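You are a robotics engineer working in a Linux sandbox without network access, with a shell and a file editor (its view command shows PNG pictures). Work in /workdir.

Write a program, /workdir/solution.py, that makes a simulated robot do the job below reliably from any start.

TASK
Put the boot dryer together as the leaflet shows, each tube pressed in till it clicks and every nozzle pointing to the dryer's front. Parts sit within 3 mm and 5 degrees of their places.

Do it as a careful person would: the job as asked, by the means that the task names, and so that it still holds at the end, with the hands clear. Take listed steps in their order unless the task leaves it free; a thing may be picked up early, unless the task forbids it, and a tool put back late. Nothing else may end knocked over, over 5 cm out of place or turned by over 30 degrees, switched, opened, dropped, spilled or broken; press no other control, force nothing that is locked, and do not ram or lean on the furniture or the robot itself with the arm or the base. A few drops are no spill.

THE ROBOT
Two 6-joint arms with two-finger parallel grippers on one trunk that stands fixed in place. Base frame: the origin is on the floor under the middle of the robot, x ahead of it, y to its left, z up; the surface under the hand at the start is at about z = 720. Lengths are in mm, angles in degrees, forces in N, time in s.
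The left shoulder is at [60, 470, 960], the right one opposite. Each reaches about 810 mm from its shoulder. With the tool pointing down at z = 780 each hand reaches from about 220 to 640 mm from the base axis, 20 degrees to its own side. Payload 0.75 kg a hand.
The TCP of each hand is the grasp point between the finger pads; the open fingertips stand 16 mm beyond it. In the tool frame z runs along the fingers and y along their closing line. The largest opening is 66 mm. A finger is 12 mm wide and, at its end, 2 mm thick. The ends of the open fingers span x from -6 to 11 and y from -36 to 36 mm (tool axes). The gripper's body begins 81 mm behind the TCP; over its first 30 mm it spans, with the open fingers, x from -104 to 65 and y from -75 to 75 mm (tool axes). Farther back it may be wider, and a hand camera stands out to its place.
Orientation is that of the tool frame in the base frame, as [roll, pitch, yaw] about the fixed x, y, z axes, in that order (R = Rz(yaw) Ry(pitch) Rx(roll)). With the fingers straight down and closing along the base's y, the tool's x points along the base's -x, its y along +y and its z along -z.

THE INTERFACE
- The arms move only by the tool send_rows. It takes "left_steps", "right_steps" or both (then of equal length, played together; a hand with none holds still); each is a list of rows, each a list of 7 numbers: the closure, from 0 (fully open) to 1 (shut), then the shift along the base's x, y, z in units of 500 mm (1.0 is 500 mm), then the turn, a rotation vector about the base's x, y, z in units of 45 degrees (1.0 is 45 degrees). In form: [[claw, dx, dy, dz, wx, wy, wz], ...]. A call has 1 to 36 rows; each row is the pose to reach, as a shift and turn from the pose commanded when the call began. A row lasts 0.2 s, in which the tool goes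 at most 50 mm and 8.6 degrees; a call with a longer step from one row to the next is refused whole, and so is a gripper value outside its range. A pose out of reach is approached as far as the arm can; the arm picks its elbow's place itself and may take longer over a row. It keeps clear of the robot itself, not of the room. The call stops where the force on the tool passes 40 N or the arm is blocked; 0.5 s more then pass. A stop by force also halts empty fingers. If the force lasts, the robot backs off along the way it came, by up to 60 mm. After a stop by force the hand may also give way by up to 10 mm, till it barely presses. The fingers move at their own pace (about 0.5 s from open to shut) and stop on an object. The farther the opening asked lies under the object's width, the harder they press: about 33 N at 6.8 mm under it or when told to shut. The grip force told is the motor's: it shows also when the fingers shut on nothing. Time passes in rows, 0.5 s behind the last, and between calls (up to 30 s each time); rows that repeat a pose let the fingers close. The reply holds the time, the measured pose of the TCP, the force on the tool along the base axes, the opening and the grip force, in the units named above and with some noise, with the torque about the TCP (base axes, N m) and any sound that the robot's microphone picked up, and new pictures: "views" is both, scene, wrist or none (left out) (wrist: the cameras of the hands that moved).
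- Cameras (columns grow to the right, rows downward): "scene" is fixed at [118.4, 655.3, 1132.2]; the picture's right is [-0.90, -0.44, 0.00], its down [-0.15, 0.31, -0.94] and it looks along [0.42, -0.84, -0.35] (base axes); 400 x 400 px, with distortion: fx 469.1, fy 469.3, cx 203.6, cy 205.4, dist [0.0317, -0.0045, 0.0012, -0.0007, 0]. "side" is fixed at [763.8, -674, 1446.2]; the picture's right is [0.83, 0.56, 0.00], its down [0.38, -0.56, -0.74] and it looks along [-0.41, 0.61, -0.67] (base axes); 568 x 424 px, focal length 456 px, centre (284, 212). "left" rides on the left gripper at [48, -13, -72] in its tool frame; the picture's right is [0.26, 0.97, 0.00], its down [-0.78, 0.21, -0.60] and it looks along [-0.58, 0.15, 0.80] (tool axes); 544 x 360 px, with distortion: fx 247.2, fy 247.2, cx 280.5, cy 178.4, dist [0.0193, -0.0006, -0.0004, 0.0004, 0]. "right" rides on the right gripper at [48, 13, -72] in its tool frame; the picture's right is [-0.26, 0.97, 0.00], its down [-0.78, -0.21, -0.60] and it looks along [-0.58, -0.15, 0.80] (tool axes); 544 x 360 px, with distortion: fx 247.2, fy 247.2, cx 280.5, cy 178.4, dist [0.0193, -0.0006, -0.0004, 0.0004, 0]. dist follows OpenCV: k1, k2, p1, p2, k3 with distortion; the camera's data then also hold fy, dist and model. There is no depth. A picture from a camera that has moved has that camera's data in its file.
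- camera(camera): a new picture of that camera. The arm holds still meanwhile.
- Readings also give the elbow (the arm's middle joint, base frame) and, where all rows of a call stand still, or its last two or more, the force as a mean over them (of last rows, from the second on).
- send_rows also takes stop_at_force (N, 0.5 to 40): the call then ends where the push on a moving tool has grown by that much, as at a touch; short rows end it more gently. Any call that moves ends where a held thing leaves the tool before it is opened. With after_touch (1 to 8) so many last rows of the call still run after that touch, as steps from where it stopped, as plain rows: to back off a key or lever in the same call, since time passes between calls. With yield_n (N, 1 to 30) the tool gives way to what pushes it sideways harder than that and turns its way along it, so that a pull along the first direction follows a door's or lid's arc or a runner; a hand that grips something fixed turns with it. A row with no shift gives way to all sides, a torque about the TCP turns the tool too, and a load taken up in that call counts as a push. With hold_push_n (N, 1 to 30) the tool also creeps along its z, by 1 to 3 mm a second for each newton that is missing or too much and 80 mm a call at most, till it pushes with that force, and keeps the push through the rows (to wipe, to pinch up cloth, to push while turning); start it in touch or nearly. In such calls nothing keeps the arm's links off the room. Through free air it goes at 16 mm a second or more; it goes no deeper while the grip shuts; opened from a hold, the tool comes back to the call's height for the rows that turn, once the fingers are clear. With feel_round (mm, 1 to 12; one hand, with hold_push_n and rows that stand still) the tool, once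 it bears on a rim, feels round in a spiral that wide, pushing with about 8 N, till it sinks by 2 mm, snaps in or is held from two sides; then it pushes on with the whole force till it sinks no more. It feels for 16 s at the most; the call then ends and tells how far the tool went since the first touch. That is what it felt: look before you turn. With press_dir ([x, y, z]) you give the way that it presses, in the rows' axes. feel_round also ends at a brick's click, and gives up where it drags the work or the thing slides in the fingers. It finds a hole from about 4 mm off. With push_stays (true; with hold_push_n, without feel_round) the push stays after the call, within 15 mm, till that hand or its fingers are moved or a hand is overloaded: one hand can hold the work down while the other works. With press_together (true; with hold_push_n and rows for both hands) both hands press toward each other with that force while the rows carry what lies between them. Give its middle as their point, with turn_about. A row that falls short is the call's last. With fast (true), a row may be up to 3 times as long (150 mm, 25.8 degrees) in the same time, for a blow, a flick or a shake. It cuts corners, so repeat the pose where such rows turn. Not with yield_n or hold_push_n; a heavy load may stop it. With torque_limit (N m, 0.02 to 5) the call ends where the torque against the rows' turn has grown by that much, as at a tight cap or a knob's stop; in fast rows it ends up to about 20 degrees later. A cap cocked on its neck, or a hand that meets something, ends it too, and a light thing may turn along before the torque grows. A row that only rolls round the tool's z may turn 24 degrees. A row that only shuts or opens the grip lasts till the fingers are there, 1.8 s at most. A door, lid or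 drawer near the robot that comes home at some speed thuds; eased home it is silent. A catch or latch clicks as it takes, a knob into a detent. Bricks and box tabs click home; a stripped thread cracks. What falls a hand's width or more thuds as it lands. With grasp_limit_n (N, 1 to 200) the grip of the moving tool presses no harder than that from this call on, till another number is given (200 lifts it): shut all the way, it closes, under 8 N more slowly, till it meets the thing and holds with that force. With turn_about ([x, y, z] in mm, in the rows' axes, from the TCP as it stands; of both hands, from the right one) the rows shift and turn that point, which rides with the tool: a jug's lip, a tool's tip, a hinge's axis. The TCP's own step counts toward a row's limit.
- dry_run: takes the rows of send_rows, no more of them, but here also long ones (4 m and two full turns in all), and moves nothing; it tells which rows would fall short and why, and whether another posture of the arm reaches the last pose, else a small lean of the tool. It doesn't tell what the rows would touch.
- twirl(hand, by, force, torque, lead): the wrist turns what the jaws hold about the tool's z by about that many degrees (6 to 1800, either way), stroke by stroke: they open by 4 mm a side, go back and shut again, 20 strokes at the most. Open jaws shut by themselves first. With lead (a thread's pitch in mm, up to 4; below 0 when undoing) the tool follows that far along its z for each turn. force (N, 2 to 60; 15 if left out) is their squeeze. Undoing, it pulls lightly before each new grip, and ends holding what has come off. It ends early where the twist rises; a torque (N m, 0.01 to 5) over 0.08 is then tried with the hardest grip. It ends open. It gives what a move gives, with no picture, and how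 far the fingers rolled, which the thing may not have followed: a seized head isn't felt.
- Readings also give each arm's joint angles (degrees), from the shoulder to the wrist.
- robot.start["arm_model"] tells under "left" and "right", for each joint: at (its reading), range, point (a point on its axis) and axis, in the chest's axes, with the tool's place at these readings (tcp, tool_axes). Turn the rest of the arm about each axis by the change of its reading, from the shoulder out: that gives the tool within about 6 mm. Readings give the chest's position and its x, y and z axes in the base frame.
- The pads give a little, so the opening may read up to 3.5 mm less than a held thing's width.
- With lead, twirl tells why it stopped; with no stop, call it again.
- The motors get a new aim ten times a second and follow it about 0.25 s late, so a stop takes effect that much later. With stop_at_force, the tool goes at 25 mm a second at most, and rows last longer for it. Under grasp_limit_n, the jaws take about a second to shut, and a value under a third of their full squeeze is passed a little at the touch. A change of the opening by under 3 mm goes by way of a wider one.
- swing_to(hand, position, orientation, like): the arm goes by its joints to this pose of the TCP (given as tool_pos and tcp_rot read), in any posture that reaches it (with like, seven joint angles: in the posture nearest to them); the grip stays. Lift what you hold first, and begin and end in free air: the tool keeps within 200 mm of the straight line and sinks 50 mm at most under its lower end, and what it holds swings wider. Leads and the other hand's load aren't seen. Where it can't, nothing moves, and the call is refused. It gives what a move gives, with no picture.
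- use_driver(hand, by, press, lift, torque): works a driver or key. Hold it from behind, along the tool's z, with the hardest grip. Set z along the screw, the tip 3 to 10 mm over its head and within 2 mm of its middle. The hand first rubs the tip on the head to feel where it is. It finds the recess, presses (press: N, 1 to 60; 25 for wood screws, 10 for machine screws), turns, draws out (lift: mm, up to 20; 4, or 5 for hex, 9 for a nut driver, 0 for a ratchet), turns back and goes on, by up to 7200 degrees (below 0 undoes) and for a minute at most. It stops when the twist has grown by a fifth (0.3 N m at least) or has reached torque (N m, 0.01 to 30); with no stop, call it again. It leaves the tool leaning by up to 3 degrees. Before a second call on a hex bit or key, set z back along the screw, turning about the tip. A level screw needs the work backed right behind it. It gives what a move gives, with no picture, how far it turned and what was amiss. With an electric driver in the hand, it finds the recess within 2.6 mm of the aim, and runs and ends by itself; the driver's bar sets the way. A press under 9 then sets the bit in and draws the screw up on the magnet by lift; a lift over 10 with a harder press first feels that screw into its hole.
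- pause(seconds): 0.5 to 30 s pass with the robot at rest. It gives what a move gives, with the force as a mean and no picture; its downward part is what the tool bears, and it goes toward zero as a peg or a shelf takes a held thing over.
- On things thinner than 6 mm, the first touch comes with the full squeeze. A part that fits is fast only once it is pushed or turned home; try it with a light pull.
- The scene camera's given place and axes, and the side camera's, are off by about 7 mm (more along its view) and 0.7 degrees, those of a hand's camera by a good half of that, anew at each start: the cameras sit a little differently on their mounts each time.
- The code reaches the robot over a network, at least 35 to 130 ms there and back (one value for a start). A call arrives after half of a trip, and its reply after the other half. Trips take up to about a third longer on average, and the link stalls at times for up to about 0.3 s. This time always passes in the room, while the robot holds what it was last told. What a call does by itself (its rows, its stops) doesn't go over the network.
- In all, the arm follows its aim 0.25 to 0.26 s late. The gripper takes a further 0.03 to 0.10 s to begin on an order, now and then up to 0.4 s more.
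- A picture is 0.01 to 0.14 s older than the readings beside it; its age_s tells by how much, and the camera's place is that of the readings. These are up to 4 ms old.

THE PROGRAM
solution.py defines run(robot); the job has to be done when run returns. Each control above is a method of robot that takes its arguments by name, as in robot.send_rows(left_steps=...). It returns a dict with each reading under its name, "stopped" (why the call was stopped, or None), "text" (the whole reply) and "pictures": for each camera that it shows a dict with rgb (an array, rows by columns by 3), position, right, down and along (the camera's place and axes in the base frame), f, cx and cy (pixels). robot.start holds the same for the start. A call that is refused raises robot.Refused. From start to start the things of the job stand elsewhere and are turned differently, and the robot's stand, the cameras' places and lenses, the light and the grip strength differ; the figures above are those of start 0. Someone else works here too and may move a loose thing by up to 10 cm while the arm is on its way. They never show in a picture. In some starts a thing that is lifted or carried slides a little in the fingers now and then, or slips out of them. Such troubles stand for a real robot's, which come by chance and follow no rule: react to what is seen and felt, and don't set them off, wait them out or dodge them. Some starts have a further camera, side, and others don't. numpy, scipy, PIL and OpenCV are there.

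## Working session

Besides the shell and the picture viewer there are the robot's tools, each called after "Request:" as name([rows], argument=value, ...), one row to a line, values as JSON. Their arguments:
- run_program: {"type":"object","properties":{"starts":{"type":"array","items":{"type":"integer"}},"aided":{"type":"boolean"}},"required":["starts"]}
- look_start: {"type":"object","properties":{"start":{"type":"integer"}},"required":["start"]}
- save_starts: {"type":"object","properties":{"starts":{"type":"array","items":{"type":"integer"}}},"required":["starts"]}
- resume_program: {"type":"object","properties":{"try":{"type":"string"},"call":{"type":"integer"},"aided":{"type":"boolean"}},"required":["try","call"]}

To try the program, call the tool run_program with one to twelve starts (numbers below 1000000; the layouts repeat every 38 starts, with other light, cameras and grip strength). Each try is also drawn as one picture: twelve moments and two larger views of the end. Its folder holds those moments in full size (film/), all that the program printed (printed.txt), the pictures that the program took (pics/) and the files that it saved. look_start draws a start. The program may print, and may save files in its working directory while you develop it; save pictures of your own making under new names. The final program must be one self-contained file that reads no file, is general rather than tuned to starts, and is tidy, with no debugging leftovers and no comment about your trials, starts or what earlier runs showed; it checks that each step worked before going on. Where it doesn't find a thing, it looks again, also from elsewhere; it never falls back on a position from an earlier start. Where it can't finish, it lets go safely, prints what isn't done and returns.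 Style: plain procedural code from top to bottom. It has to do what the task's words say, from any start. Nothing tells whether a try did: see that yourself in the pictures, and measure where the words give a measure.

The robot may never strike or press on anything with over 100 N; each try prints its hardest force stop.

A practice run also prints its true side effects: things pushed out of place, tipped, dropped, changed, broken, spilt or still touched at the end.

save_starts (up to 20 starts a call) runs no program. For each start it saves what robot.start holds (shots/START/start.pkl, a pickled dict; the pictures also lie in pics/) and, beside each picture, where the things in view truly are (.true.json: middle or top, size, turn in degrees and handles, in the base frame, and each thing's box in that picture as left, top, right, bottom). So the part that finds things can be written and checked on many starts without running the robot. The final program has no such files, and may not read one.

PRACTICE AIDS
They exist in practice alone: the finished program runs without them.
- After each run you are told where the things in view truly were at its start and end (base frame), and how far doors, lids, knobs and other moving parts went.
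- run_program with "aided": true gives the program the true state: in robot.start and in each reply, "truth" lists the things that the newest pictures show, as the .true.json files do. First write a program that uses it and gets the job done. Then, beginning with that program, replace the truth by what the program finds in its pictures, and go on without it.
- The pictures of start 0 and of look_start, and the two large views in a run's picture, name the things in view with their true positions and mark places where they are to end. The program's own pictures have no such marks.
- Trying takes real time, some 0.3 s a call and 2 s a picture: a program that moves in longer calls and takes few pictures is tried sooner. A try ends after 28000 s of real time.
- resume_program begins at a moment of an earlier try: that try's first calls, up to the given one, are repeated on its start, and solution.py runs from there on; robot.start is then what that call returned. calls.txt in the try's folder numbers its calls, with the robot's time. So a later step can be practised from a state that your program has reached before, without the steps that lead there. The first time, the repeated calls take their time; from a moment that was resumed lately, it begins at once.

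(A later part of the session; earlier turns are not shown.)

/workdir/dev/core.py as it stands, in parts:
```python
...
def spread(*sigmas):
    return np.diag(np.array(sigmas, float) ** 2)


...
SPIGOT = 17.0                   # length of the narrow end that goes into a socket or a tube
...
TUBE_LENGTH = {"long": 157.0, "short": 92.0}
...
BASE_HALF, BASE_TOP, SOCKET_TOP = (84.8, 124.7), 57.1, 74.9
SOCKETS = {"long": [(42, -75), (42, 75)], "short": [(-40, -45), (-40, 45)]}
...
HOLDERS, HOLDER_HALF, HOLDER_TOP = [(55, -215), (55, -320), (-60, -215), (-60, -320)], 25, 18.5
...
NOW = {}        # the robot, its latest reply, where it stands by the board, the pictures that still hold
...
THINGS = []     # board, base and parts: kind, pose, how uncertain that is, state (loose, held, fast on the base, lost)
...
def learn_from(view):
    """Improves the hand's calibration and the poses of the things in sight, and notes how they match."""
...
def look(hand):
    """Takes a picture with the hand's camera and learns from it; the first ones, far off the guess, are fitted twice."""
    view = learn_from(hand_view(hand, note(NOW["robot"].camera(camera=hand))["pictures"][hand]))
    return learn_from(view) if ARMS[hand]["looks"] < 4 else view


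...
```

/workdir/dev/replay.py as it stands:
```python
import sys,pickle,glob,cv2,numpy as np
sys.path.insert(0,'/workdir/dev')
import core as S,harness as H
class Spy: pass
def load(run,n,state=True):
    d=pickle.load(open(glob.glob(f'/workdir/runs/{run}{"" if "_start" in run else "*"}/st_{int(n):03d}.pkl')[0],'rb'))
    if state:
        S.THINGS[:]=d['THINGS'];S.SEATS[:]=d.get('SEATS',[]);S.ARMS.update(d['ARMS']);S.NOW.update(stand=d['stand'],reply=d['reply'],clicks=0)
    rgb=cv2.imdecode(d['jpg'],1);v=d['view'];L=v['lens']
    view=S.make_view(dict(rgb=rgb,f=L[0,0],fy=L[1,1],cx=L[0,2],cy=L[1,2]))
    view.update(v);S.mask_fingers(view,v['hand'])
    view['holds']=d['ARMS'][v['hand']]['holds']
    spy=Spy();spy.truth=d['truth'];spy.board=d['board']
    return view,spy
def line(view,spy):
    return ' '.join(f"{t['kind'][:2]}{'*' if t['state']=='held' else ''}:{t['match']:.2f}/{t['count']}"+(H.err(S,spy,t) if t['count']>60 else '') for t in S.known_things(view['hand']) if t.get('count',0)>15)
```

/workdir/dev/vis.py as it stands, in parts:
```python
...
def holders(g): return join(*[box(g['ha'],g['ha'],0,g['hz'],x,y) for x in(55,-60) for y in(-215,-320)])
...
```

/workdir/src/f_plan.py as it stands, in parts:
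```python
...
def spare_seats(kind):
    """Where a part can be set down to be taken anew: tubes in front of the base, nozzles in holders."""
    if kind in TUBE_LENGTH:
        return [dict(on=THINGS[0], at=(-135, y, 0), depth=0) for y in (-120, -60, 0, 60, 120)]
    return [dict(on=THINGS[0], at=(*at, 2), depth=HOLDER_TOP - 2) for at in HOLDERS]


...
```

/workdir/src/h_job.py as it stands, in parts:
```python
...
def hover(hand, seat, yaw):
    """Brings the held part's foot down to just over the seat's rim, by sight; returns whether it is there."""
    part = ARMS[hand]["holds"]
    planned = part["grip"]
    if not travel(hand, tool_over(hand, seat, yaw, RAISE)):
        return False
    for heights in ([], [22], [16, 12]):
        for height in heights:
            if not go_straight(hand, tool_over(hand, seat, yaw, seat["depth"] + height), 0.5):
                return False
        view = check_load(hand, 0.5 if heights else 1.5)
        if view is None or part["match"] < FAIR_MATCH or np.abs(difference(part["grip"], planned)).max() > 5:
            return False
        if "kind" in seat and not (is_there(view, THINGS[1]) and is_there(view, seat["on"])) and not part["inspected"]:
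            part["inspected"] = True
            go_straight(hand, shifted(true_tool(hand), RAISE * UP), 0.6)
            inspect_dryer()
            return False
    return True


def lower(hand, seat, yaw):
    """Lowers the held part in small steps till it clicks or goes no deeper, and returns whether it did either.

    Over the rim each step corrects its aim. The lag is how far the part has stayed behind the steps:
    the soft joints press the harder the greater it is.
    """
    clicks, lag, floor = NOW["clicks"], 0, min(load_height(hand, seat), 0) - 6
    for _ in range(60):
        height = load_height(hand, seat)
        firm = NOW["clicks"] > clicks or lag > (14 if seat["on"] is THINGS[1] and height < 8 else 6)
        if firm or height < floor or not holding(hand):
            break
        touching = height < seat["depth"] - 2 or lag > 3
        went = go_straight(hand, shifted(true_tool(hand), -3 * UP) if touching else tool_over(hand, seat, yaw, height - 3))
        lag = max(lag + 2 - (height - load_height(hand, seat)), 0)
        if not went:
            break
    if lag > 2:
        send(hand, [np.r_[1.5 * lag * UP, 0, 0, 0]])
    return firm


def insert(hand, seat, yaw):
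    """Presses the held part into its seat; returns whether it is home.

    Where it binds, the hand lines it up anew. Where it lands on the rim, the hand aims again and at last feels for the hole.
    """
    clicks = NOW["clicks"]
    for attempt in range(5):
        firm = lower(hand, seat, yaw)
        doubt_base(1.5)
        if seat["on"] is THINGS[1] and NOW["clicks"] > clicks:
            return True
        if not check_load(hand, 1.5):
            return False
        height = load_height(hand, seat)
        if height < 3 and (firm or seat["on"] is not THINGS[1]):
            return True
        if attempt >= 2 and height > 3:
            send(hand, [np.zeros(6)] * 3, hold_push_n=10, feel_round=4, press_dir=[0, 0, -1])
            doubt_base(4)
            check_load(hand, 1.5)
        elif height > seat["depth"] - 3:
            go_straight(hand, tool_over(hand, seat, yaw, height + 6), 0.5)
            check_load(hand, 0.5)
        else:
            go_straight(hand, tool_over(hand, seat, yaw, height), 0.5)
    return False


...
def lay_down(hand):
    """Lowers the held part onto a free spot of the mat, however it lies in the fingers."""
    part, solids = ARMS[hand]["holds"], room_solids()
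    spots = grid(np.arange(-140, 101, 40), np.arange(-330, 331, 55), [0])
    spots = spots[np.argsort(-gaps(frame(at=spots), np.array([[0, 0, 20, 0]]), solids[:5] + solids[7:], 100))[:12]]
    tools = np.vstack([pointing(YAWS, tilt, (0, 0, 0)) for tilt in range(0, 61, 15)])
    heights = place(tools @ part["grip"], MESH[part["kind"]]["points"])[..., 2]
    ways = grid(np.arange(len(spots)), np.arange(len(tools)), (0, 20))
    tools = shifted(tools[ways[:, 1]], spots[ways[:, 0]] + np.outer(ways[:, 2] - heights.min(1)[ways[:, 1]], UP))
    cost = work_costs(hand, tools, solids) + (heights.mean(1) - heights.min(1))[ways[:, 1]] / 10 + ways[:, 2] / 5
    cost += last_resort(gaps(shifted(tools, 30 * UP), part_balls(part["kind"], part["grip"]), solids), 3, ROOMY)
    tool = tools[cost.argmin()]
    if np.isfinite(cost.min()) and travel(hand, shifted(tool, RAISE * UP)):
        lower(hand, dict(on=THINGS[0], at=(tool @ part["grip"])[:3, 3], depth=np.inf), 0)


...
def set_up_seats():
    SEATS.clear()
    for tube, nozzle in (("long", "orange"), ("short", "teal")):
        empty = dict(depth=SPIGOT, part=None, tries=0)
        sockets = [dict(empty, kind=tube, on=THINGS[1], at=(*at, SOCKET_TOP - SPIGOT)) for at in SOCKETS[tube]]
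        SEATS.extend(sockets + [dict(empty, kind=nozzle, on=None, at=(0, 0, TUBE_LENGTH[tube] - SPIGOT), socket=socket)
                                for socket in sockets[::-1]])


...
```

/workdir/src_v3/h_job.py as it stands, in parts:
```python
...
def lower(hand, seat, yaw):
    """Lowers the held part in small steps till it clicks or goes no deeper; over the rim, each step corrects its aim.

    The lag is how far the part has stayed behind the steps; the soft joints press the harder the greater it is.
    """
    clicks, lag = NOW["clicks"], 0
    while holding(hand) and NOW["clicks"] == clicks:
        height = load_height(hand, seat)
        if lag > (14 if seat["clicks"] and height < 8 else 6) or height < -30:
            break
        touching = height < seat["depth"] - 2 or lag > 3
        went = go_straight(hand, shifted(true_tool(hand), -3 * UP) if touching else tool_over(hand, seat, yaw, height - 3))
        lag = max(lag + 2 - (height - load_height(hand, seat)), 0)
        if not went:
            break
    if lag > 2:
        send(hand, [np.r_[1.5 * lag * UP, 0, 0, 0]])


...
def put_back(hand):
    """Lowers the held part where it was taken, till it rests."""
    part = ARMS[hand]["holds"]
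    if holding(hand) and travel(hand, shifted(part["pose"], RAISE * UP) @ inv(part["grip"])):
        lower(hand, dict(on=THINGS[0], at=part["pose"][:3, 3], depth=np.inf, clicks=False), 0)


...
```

```bash
cd /workdir; python3 - <<'EOF'
def sub(path, old, new, count=1):
    s=open(path).read()
    assert s.count(old)>=1, (path, old[:60])
    open(path,'w').write(s.replace(old,new,count))
sub('src/f_plan.py','''    """Where a part can be set down to be taken anew: tubes in front of the base, nozzles in holders."""
    if kind in TUBE_LENGTH:
        return [dict(on=THINGS[0], at=(-135, y, 0), depth=0) for y in (-120, -60, 0, 60, 120)]
    return [dict(on=THINGS[0], at=(*at, 2), depth=HOLDER_TOP - 2) for at in HOLDERS]
''','''    """Where a part can be set down to be taken anew: tubes in front of the base, nozzles in holders or front sockets."""
    if kind in TUBE_LENGTH:
        return [dict(on=THINGS[0], at=(-135, y, 0), depth=0, clicks=False) for y in (-120, -60, 0, 60, 120)]
    return ([dict(on=THINGS[0], at=(*at, 2), depth=HOLDER_TOP - 2, clicks=False) for at in HOLDERS]
            + [dict(on=THINGS[1], at=(*at, SOCKET_TOP - SPIGOT), depth=SPIGOT, clicks=False) for at in SOCKETS["short"]])
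''')
sub('src/h_job.py','if "kind" in seat and not (is_there','if seat["on"] is not THINGS[0] and not (is_there')
sub('src/h_job.py','(14 if seat["on"] is THINGS[1] and height < 8 else 6)','(14 if seat["clicks"] and height < 8 else 6)')
sub('src/h_job.py','if seat["on"] is THINGS[1] and NOW["clicks"] > clicks:','if seat["clicks"] and NOW["clicks"] > clicks:')
sub('src/h_job.py','(firm or seat["on"] is not THINGS[1])','(firm or not seat["clicks"])')
sub('src/h_job.py','[:3, 3], depth=np.inf), 0)','[:3, 3], depth=np.inf, clicks=False), 0)')
sub('src/h_job.py','at=(*at, SOCKET_TOP - SPIGOT)) for at in SOCKETS[tube]]','at=(*at, SOCKET_TOP - SPIGOT), clicks=True) for at in SOCKETS[tube]]')
sub('src/h_job.py','empty = dict(depth=SPIGOT, part=None, tries=0)','empty = dict(depth=SPIGOT, clicks=False, part=None, tries=0)')
EOF
sh dev/build.sh; (python3 tools/plan_test.py 18 14 1 > v/p1.txt 2>&1 &); cat > tools/near.py <<'EOF'
import sys,time,re,glob;sys.path.insert(0,'/workdir/dev')
import replay as R,core as S,harness as H,numpy as np
cases=[]
for run in ['013_start0','013_start17','013_start18','013_start16','013_start1','013_start4','013_start9','013_start14']:
    on=False;ns=[]
    for l in open(f'/workdir/runs/{run}/dbg.txt'):
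        if '> grasp' in l: on='orange' in l and 't20 rel0' in l
        m=re.match(r'\s*#(\d+) look.*or\*',l)
        if on and m and int(m[1]) not in ns: ns.append(int(m[1]))
    cases+=[(run,n) for n in ns[1:(2 if run=='013_start18' else 5):2]]
for near in (15,30,40):
    S.NEAR=near;print('NEAR',near)
    for run,n in cases:
        view,spy=R.load(run,n)
        for t in S.THINGS:
            if t['state']=='fitted': t['state']='fast'
        p=view['holds'];p['doubt']=p['doubt']+S.spread(0.7,0.7,1,1,1,1)*4
        S.learn_from(view);p['doubt']=p['doubt']+S.spread(0.7,0.7,1,1,1,1);S.learn_from(view)
        print('  ',run,n,f"{p['match']:.2f}/{p['count']}",H.err(S,spy,p),[H.err(S,spy,t) for t in S.THINGS if t['kind']=='long' and t['count']>60])
EOF
python3 tools/near.py; cat v/p1.txt
```

```text
NEAR 15
   013_start0 144 0.81/665 (0,-1,-2 y-0.6) []
   013_start0 148 0.80/665 (1,-1,-1 y0.3 t1/1) ['(1,-1,-1)']
   013_start17 139 0.26/498 (1,-0,-1 y0.9 t2/1) []
   013_start17 143 0.30/346 (2,1,-1 y0.0 t0/1) []
   013_start18 189 0.60/546 (1,-0,-0 y-0.0) []
   013_start16 182 0.56/653 (-0,0,-1 y0.1 t1/1) []
   013_start16 186 0.56/656 (-1,-0,-1 y0.2) ['(-1,-1,-0)']
   013_start1 143 0.73/669 (0,-1,-1 y-0.3) []
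   013_start1 147 0.77/670 (-1,-0,-0 y-0.6 t0/1) []
   013_start4 181 0.20/591 (0,-1,1 y-0.7) []
   013_start4 185 0.21/557 (0,-0,0 y0.5) []
   013_start9 177 0.44/515 (2,-0,-2 y1.5 t1/0) []
   013_start9 181 0.71/517 (-0,-1,-1 y0.2 t1/1) ['(2,-2,-2 t1/0)']
   013_start14 155 0.71/472 (-1,-0,-0 y0.4) []
   013_start14 159 0.65/470 (1,1,-1 y-0.1 t1/1) ['(0,0,-1)']
NEAR 30
   013_start0 144 0.16/221 (0,-1,-1 y-0.3 t1/0) []
   013_start0 148 0.19/165 (1,-1,-0 y0.5 t0/1) []
   013_start17 139 0.11/141 (1,-0,-1 y0.9 t2/1) []
   013_start17 143 0.24/93 (2,1,-1 y0.0 t0/1) []
   013_start18 189 0.64/98 (1,0,-0 y-0.7) []
   013_start16 182 0.09/123 (-1,0,0 y-1.3 t1/1) []
   013_start16 186 0.17/124 (-2,0,1 y-1.2) []
   013_start1 143 0.21/295 (-0,-0,0 y-0.7) []
   013_start1 147 0.25/362 (-1,-1,1 y-1.1 t0/1) []
   013_start4 181 0.07/150 (0,-1,1 y-0.7) []
   013_start4 185 0.07/124 (0,-0,0 y0.5) []
   013_start9 177 0.72/104 (0,0,-1 y-0.7) []
   013_start9 181 0.67/106 (-1,0,-0 y-2.6 t2/1) ['(2,-2,-2 t1/0)']
   013_start14 155 0.72/101 (-1,0,-0 y-0.7) []
   013_start14 159 0.49/183 (2,0,0 y0.8 t2/1) ['(0,0,-1)']
NEAR 40
   013_start0 144 0.10/86 (0,-1,-1 y-0.3 t1/0) []
   013_start0 148 0.18/110 (1,-1,-0 y0.5 t0/1) []
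   013_start17 139 0.11/141 (1,-0,-1 y0.9 t2/1) []
   013_start17 143 0.24/93 (2,1,-1 y0.0 t0/1) []
   013_start18 189 0.49/162 (4,-0,-2 y-0.3 t3/0) []
   013_start16 182 0.10/89 (-1,0,0 y-1.2 t1/1) []
   013_start16 186 0.19/120 (-2,0,1 y-1.2) []
   013_start1 143 0.15/264 (-0,-0,0 y-0.7) []
   013_start1 147 0.78/98 (-1,-0,-0 y-1.1 t0/1) []
   013_start4 181 0.12/84 (0,-1,1 y-0.7) []
   013_start4 185 0.11/83 (0,-0,0 y0.5) []
   013_start9 177 0.72/104 (0,0,-1 y-0.7) []
   013_start9 181 0.67/106 (-1,0,-0 y-2.6 t2/1) ['(2,-2,-2 t1/0)']
   013_start14 155 0.72/101 (-1,0,-0 y-0.7) []
   013_start14 159 0.72/103 (0,0,-0 y-1.9 t1/1) ['(0,0,-1)']
(420, 70) 14
    orange  6.4 r h  28 t 70 rel  40 | [ -60. -320.] az 100 q 119,  72,-164 c  9 -> [ 42.   75.  197.9] yaw 0 az  40 q  57,  22,  83 c 24
    orange 10.4 r h  32 t 20 rel   0 | [  55. -215.] az  35 q  93,  29,   6 c 11 -> [-40.  -45.   57.9] yaw 30 az  30 q  69,  50,  37 c 21
    orange  0.5 r h  24 t 70 rel -10 | [-40. -45.] az  20 q  93,  51, 140 c 19 -> [ 42.  -75.  197.9] yaw 0 az -10 q  63,  72, 104 c 23
    teal    4.9 r h  24 t 50 rel   0 | [ -60. -215.] az -25 q 102,  60, 138 c 11 -> [-40.   45.  132.9] yaw 30 az  30 q  64,  40,  71 c 23
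    teal    0.7 l h  24 t 50 rel   0 | [-40.  45.] az  30 q  88,  75, 119 c 23 -> [-40.   45.  132.9] yaw 0 az   0 q 110,  49, 113 c 23
  time 41
(470, 70) 1
    orange  5.4 r h  29 t 70 rel  40 | [ -60. -320.] az 100 q 108,  74,-156 c 11 -> [ 42.   75.  197.9] yaw 0 az  40 q  46,  20,  64 c 23
    orange 10.1 r h  32 t 20 rel   0 | [  55. -215.] az  35 q  81,  35,  -0 c 11 -> [-40.  -45.   57.9] yaw 30 az  30 q  57,  55,  31 c 21
    orange  0.5 l h  24 t 70 rel -20 | [-40. -45.] az  10 q  74,  69, 126 c 21 -> [ 42.  -75.  197.9] yaw 0 az -20 q  82,  34, 110 c 23
    teal    4.9 r h  28 t 60 rel   0 | [ -60. -215.] az -25 q  95,  66, 140 c 12 -> [-40.   45.  132.9] yaw 20 az  20 q  54,  46,  86 c 23
    teal    0.6 l h  24 t 50 rel   0 | [-40.  45.] az  20 q  90,  64, 111 c 23 -> [-40.   45.  132.9] yaw 0 az   0 q 104,  45, 107 c 23
  time 46
```

```bash
cd /workdir; ls; ls src dev tools; wc -l src/*; cat v/p1.txt | tail -20; ls runs 2>/dev/null | tail
```

```text
dev
pics
runs
shots
solution.py
src
src_v0
src_v1
src_v2
src_v3
start0
tools
v
dev:
F.json
G.json
__pycache__
build.sh
core.py
exp.py
fing.py
fr.py
fr2.py
geo.py
geo2.py
geo3.py
harness.py
kerr.py
kin.py
replay.py
t_turn.py
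vis.py
vs.pkl

src:
a_geometry.py
b_arms.py
c_vision.py
d_room.py
e_motion.py
f_plan.py
g_find.py
h_job.py

tools:
board_test.py
bundle.py
bundle_tube.py
closing.py
collect.py
events.py
g.py
g2.py
grips.py
ih.sh
inhand.py
ins.py
lock_test.py
mont.py
near.py
ov.py
plan_test.py
plot.py
seated.py
seg.sh
swing.py
tab.py
zoom.py
  215 src/a_geometry.py
  109 src/b_arms.py
  336 src/c_vision.py
   81 src/d_room.py
  139 src/e_motion.py
  165 src/f_plan.py
  202 src/g_find.py
  362 src/h_job.py
 1609 total
    orange 10.4 r h  32 t 20 rel   0 | [  55. -215.] az  35 q  93,  29,   6 c 11 -> [-40.  -45.   57.9] yaw 30 az  30 q  69,  50,  37 c 21
    orange  0.5 r h  24 t 70 rel -10 | [-40. -45.] az  20 q  93,  51, 140 c 19 -> [ 42.  -75.  197.9] yaw 0 az -10 q  63,  72, 104 c 23
    teal    4.9 r h  24 t 50 rel   0 | [ -60. -215.] az -25 q 102,  60, 138 c 11 -> [-40.   45.  132.9] yaw 30 az  30 q  64,  40,  71 c 23
    teal    0.7 l h  24 t 50 rel   0 | [-40.  45.] az  30 q  88,  75, 119 c 23 -> [-40.   45.  132.9] yaw 0 az   0 q 110,  49, 113 c 23
  time 41
(470, 70) 1
    orange  5.4 r h  29 t 70 rel  40 | [ -60. -320.] az 100 q 108,  74,-156 c 11 -> [ 42.   75.  197.9] yaw 0 az  40 q  46,  20,  64 c 23
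    orange 10.1 r h  32 t 20 rel   0 | [  55. -215.] az  35 q  81,  35,  -0 c 11 -> [-40.  -45.   57.9] yaw 30 az  30 q  57,  55,  31 c 21
    orange  0.5 l h  24 t 70 rel -20 | [-40. -45.] az  10 q  74,  69, 126 c 21 -> [ 42.  -75.  197.9] yaw 0 az -20 q  82,  34, 110 c 23
    teal    4.9 r h  28 t 60 rel   0 | [ -60. -215.] az -25 q  95,  66, 140 c 12 -> [-40.   45.  132.9] yaw 20 az  20 q  54,  46,  86 c 23
    teal    0.6 l h  24 t 50 rel   0 | [-40.  45.] az  20 q  90,  64, 111 c 23 -> [-40.   45.  132.9] yaw 0 az   0 q 104,  45, 107 c 23
  time 46
(520, 70) 18
    orange  7.1 r h  28 t 70 rel  40 | [ -60. -320.] az 100 q  95,  76,-147 c  9 -> [-40.  -45.   57.9] yaw 340 az  20 q  81,  41, 134 c 21
    orange  0.4 l h  24 t 70 rel  10 | [-40. -45.] az -10 q  87,  49, 136 c 21 -> [ 42.   75.  197.9] yaw 0 az  10 q  86,  54, 113 c 23
    orange 11.4 r h  32 t 20 rel   0 | [  55. -215.] az  35 q  65,  43,  -4 c 11 -> [ -60. -320.    2.] yaw 90 az  90 q 102,  41, -91 c 17
    orange  1.6 r h  30 t 60 rel   0 | [ -60. -320.] az  90 q 106,  61,-146 c 17 -> [ 42.  -75.  197.9] yaw 0 az   0 q  48,  56,  79 c 23
    teal    5.2 r h  28 t 60 rel   0 | [ -60. -215.] az -25 q  88,  64, 135 c 12 -> [-40.   45.  132.9] yaw 30 az  30 q  54,  31,  74 c 23
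    teal    0.7 l h  24 t 50 rel   0 | [-40.  45.] az  30 q  72,  73, 107 c 23 -> [-40.   45.  132.9] yaw 0 az   0 q  96,  42, 100 c 23
  time 46
013_start17
013_start18
013_start23
013_start29
013_start36
013_start4
013_start7
013_start9
014_start0
015_start18
```

```bash
cd /workdir; cat src/a_geometry.py src/b_arms.py
```

```text
"""Puts the boot dryer together in the leaflet's order.

All planning is done in the work board's frame: the origin lies on the mat under the middle of the
dryer's base, x points to the dryer's back, y to the robot's left, z up. Units: mm, degrees, N.
"""
import cv2
import numpy as np
from numpy.linalg import inv, norm
from scipy.linalg import block_diag
from scipy.spatial.transform import Rotation

# ---------------------------------------------------------------- poses

UP = np.array([0.0, 0.0, 1.0])


def unit(v):
    return v / np.maximum(norm(v, axis=-1, keepdims=True), 1e-9)


def turn(vector):
    return Rotation.from_rotvec(vector, degrees=True).as_matrix()


def turn_vector(matrix):
    return Rotation.from_matrix(matrix).as_rotvec(degrees=True)


def about(axis, angle):
    cross, angle = np.cross(np.eye(3), axis), np.radians(angle)[..., None, None]
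    return np.eye(3) + np.sin(angle) * cross + (1 - np.cos(angle)) * cross @ cross


def about_y(angle):
    return about((0, 1, 0), angle)


def about_z(angle):
    return about(UP, angle)


def frame(rotation=np.eye(3), at=(0, 0, 0)):
    pose = np.zeros(np.broadcast_shapes(rotation.shape[:-2], np.shape(at)[:-1]) + (4, 4))
    pose[..., :3, :3], pose[..., :3, 3], pose[..., 3, 3] = rotation, at, 1
    return pose


def place(pose, points):
    return np.asarray(points) @ pose[..., :3, :3].swapaxes(-1, -2) + (pose[:, None, :3, 3] if pose.ndim > 2 else pose[:3, 3])


def twist(six):
    """The pose for a shift (three numbers) and a turn vector (three more)."""
    return frame(turn(six[3:]), six[:3])


def untwist(pose):
    return np.r_[pose[:3, 3], turn_vector(pose[:3, :3])]


def difference(goal, start):
    """Shift and turn, along the outer axes, that lead from one pose to another."""
    return np.r_[goal[:3, 3] - start[:3, 3], turn_vector(goal[:3, :3] @ start[:3, :3].T)]


def moved(pose, six):
    return frame(turn(six[3:]) @ pose[:3, :3], pose[:3, 3] + six[:3])


def shifted(pose, by):
    return frame(pose[..., :3, :3], pose[..., :3, 3] + by)


def backed(tool, by):
    return tool @ frame(at=(0, 0, -by))


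def heading(vector):
    return np.degrees(np.arctan2(vector[..., 1], vector[..., 0]))


def wrapped(angle):
    return (angle + 180) % 360 - 180


def lean(pose):
    return np.degrees(np.arccos(np.clip(pose[..., 2, 2], -1, 1)))


def spread(*sigmas):
    return np.diag(np.array(sigmas, float) ** 2)


def grid(*axes):
    return np.stack(np.meshgrid(*axes, indexing="ij"), -1).reshape(-1, len(axes))


# ---------------------------------------------------------------- shapes of the things

RADIUS = 18.5                   # of the tubes and of the nozzles' collars
SPIGOT = 17.0                   # length of the narrow end that goes into a socket or a tube
FOOT = [(14, 0), (14.8, 0.8), (14.8, SPIGOT), (RADIUS, SPIGOT)]     # that end's radii and heights
TUBE_LENGTH = {"long": 157.0, "short": 92.0}
NOZZLE_BEND = {"orange": (0.85, 54.7, 10.3, 0.6, 0.79),     # stem, bend's radius, lip, how it flattens and widens
               "teal": (5.55, 35.85, 5.6, 0.75, 0.92)}
BASE_HALF, BASE_TOP, SOCKET_TOP = (84.8, 124.7), 57.1, 74.9
SOCKETS = {"long": [(42, -75), (42, 75)], "short": [(-40, -45), (-40, 45)]}
MAT_MIDDLE, MAT_HALF, MAT_OVER_TABLE = (-30, 0), (155.6, 385.6), 11.5
HOLDERS, HOLDER_HALF, HOLDER_TOP = [(55, -215), (55, -320), (-60, -215), (-60, -320)], 25, 18.5
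PEGS = [(x, -y) for x, y in HOLDERS]
ROUND = np.array([about_z(a)[:, 0] for a in range(0, 360, 12)])


def loft(rings):
    """A surface through rings of points: corners, four-sided faces, and edges with their two faces."""
    rings = np.array(rings, float)
    points = rings.reshape(-1, 3)
    i = np.arange(len(points)).reshape(rings.shape[:2])
    j, f = np.roll(i, -1, 1), i[:-1]
    faces = np.stack([i[:-1], j[:-1], j[1:], i[1:]], -1).reshape(-1, 4)
    edges = np.vstack([np.stack([i[:-1], i[1:], f, np.roll(f, 1, 1)], -1).reshape(-1, 4),
                       np.stack([i[1:-1], j[1:-1], f[:-1], f[1:]], -1).reshape(-1, 4)])
    corner = points[faces]
    normals = unit(np.cross(corner[:, 2] - corner[:, 0], corner[:, 3] - corner[:, 1]))
    sharp = (normals[edges[:, 2]] * normals[edges[:, 3]]).sum(1) < 0.8
    return dict(points=points, faces=faces, edges=edges, normals=normals, sharp=sharp)


def join(meshes):
    p = np.cumsum([0] + [len(m["points"]) for m in meshes])
    f = np.cumsum([0] + [len(m["faces"]) for m in meshes])
    whole = {key: np.concatenate([m[key] for m in meshes]) for key in ("points", "normals", "sharp")}
    whole["faces"] = np.vstack([m["faces"] + a for m, a in zip(meshes, p)])
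    whole["edges"] = np.vstack([m["edges"] + [a, a, b, b] for m, a, b in zip(meshes, p, f)])
    return whole


def circles(profile, middle=(0, 0)):
    return [ROUND * max(r, 0.01) + [*middle, z] for r, z in profile]


def oblong(a, b, z):
    return np.array([[a, b, z], [-a, b, z], [-a, -b, z], [a, -b, z]])


def block(half, low, high, middle):
    rings = [oblong(0.01, 0.01, low), oblong(*half, low), oblong(*half, high), oblong(0.01, 0.01, high)]
    return loft(np.array(rings) + [*middle, 0])


def base_mesh():
    r = 7.1
    arcs = np.array([[about_z(a + b)[:, 0] for b in np.linspace(0, 90, 5)] for a in (0, 90, 180, 270)])
    profile = [(r, 5.5)] + [(max(r * np.cos(a), 0.01), BASE_TOP - r + r * np.sin(a)) for a in np.linspace(0, np.pi / 2, 5)]
    rings = [(oblong(BASE_HALF[0] - r, BASE_HALF[1] - r, z)[:, None] + arcs * out).reshape(-1, 3) for out, z in profile]
    rings.append(rings[-1] * [1e-4, 1e-4, 1])
    collar = [(23.2, BASE_TOP), (22.9, BASE_TOP), (21, BASE_TOP + 4), (21, SOCKET_TOP), (16.4, SOCKET_TOP),
              (15.3, SOCKET_TOP - 1.2), (15.3, BASE_TOP)]
    return join([loft(rings)] + [loft(circles(collar, at)) for pair in SOCKETS.values() for at in pair])


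def tube_mesh(length):
    return loft(circles([(12, SPIGOT), (12, 0), *FOOT, (RADIUS, length), (16.6, length), (16, length - 0.4),
                         (15.35, length - 1.1), (15.35, SPIGOT), (12, SPIGOT)]))


def round_sections(profile):
    """Cross sections, each as its middle and its two half axes, for pairs of radius and height."""
    return [[(0, 0, z), (r, 0, 0), (0, r, 0)] for r, z in profile]


def tube_sections(length):
    return np.array(round_sections([(14.8, 3)] + [(RADIUS, z) for z in np.linspace(SPIGOT, length, int(length / 13))]))


def nozzle_sections(stem, radius, lip, flatten, widen):
    """The cross sections of a nozzle that stands on its spigot and points along -x."""
    sections = round_sections([(14.8, 3), (RADIUS, 23)])
    sweep = np.radians(75.1)
    length = stem + radius * sweep + lip
    for s in np.r_[0, stem + radius * sweep * np.linspace(0, 1, 9), length]:
        angle = np.clip((s - stem) / radius, 0, sweep)
        across, _, along = about_y(-np.degrees(angle)).T
        middle = radius * across + [-radius, 0, 31.1 + min(s, stem)] + max(0, s - stem - radius * sweep) * along
        sections.append([middle, (17.3 - 9.1 * (s / length) ** flatten) * across, (0, 17.3 + 3.85 * (s / length) ** widen, 0)])
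    return np.array(sections)


def ring(section, scale=1.0):
    return section[0] + scale * ROUND[:, :2] @ section[1:]


def nozzle_mesh(sections):
    step = 0.05 * unit(np.cross(*sections[-1, 1:]))
    mouth = [ring(sections[-1], 0.8), ring(sections[-1], 0.8) + step, ring(sections[-1], 0.001) + step]
    return join([loft(circles([(0, 0), *FOOT, (RADIUS, 31), (0, 31)])), loft([ring(section) for section in sections[2:]] + mouth)])


def finger_rings(opening, back):
    """Both fingers in the tool's frame, from their tips back to z = back."""
    tip = np.array([(7.8, 0, 16), (-1.9, 0, 16), (-1.9, 2, 16), (7.8, 2, 16)])
    knee = np.array([(19, 4, -40), (-21.6, 5.3, -40), (-21.6, 26.3, -40), (19, 26.3, -40)])
    rings = np.array([tip.mean(0) + (tip - tip.mean(0)) * 1e-3, tip, tip + (knee - tip) * (16 - back) / 56])
    rings = rings + [0, opening / 2, 0]
    return rings, (rings * [1, -1, 1])[:, ::-1]


SECTIONS = {kind: tube_sections(length) for kind, length in TUBE_LENGTH.items()}
SECTIONS.update({kind: nozzle_sections(*bend) for kind, bend in NOZZLE_BEND.items()})
MESH = {kind: tube_mesh(length) for kind, length in TUBE_LENGTH.items()}
MESH.update({kind: nozzle_mesh(SECTIONS[kind]) for kind in NOZZLE_BEND})
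MESH["base"] = base_mesh()
MESH["board"] = join([block(MAT_HALF, -0.1, 0, MAT_MIDDLE)]
                     + [block((HOLDER_HALF, HOLDER_HALF), 0, HOLDER_TOP, at) for at in HOLDERS])


# ---------------------------------------------------------------- what is known while the job goes on

SIDE = {"left": -1, "right": 1}
NOW = {}        # the robot, its latest reply, where it stands by the board, the pictures that still hold
ARMS = {}       # for each hand: its calibration, the friction in its joints, what it holds
THINGS = []     # board, base and parts: kind, pose, how uncertain that is, state (loose, held, fast on the base, lost)
SEATS = []      # the eight places on the dryer in the leaflet's order, each with the part that is fitted there

# ---------------------------------------------------------------- the arms' geometry

UPPER_ARM, FOREARM, HAND, ELBOW_OFFSET = 305.9, 300.0, 200.0, 11.31
JOINT_LOW = np.array([-170, -70, 20, -169, 8, -170])        # the wrist keeps off its straight posture
JOINT_HIGH = np.array([170, 67, 160, 169, 121, 170])
ARM_DOUBT = spread(0.8, 0.8, 0.8, 2.5, 2.5, 2.5, 20, 20, 4, 0.3, 0.3, 1.5, 0.7, 0.7, 0.7, 0.25, 0.25, 0.25)


def other_hand(hand):
    return "left" if hand == "right" else "right"


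def shoulder(hand):
    return np.array([60.0, -470.0 * SIDE[hand], 960.0])


def chain(hand, q):
    """The frames of shoulder, forearm, wrist and tool in the robot's frame, at these joint angles."""
    s, q = SIDE[hand], np.moveaxis(q, -1, 0)
    swivel = frame(about_z(s * q[0]), shoulder(hand))
    forearm = swivel @ frame(about_y(q[1] + ELBOW_OFFSET)) @ frame(about_y(q[2] - ELBOW_OFFSET), UPPER_ARM * UP)
    wrist = forearm @ frame(about_z(s * q[3]), FOREARM * UP)
    return swivel, forearm, wrist, wrist @ frame(about_y(q[4])) @ frame(about_z(s * q[5]), HAND * UP)


def jacobian(hand, q):
    swivel, forearm, wrist, tool = (pose[:3] for pose in chain(hand, q))
    s = SIDE[hand]
    axes = np.array([s * UP, swivel[:, 1], swivel[:, 1], s * wrist[:, 2], wrist[:, 1], s * tool[:, 2]])
    places = np.array([swivel, swivel, forearm, wrist, wrist, wrist])[..., 3]
    return np.vstack([np.radians(np.cross(axes, tool[:, 3] - places)).T, axes.T])


def dead_band(hand, q):
    """How far friction lets each joint trail its aim; at the shoulder that grows with the reach."""
    reach = norm(chain(hand, q)[3][:2, 3] - shoulder(hand)[:2])
    return np.array([0.11, 0.27 + reach / 1250, 0.2, 0.04, 0.08, 0.0])


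def posture(hand, tool):
    """The joint angles for a tool pose in the robot's frame; beyond its reach the elbow is straight."""
    s = SIDE[hand]
    wrist = tool[..., :3, 3] - HAND * tool[..., :3, 2] - shoulder(hand)
    far = norm(wrist, axis=-1)
    slope, upper, lower = np.degrees(np.arccos(np.clip(
        [wrist[..., 2] / far, (UPPER_ARM ** 2 + far ** 2 - FOREARM ** 2) / (2 * UPPER_ARM * far),
         (FOREARM ** 2 + far ** 2 - UPPER_ARM ** 2) / (2 * FOREARM * far)], -1, 1)))
    m = about_y(-slope - lower) @ about_z(-heading(wrist)) @ tool[..., :3, :3]
    return np.stack([s * heading(wrist), slope - upper - ELBOW_OFFSET, lower + upper + ELBOW_OFFSET,
                     s * heading(m[..., 2]), lean(m), s * heading(m[..., 2, :2] * [-1, 1])], -1)


def joint_room(q):
    """How many degrees the joint nearest to a limit has left."""
    return np.minimum(q - JOINT_LOW, JOINT_HIGH - q).min(-1)


def note(reply):
    """Keeps the robot's latest readings and counts the clicks that it has heard."""
    NOW["reply"] = {**NOW["reply"], **reply}
    NOW["clicks"] += "snap" in reply["text"]
    return reply


def read_tool(hand):
    rotation = Rotation.from_euler("xyz", NOW["reply"][hand + "_tcp_rot"], degrees=True).as_matrix()
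    return frame(rotation, NOW["reply"][hand + "_tool_pos"])


def read_joints(hand):
    return posture(hand, read_tool(hand))


def read_opening(hand):
    return NOW["reply"][hand + "_grip_width"]


def arm_foot(hand):
    """The robot's frame over the board, as this arm's calibration has it."""
    return NOW["stand"] @ frame(at=shoulder(hand)) @ twist(ARMS[hand]["error"][6:12]) @ frame(at=-shoulder(hand))


def true_tool(hand, q=None):
    """Where the tool truly is over the board, at these joint readings or at the present ones.

    The calibration has 18 numbers: the joints' offsets, a twist of the shoulder, a twist of the tool.
    """
    error = ARMS[hand]["error"]
    return arm_foot(hand) @ chain(hand, (read_joints(hand) if q is None else q) + error[:6])[3] @ twist(error[12:])


def true_posture(hand, tool):
    """The joint readings at which the tool truly has this pose over the board."""
    error = ARMS[hand]["error"]
    return posture(hand, inv(arm_foot(hand)) @ tool @ inv(twist(error[12:]))) - error[:6]


def set_up_arm(hand):
    ARMS[hand] = dict(error=np.zeros(18), doubt=ARM_DOUBT, looks=0, slack=np.zeros(6), claw=0.0, holds=None,
                      mount=inv(camera_pose(NOW["reply"]["pictures"][hand])) @ read_tool(hand))
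```

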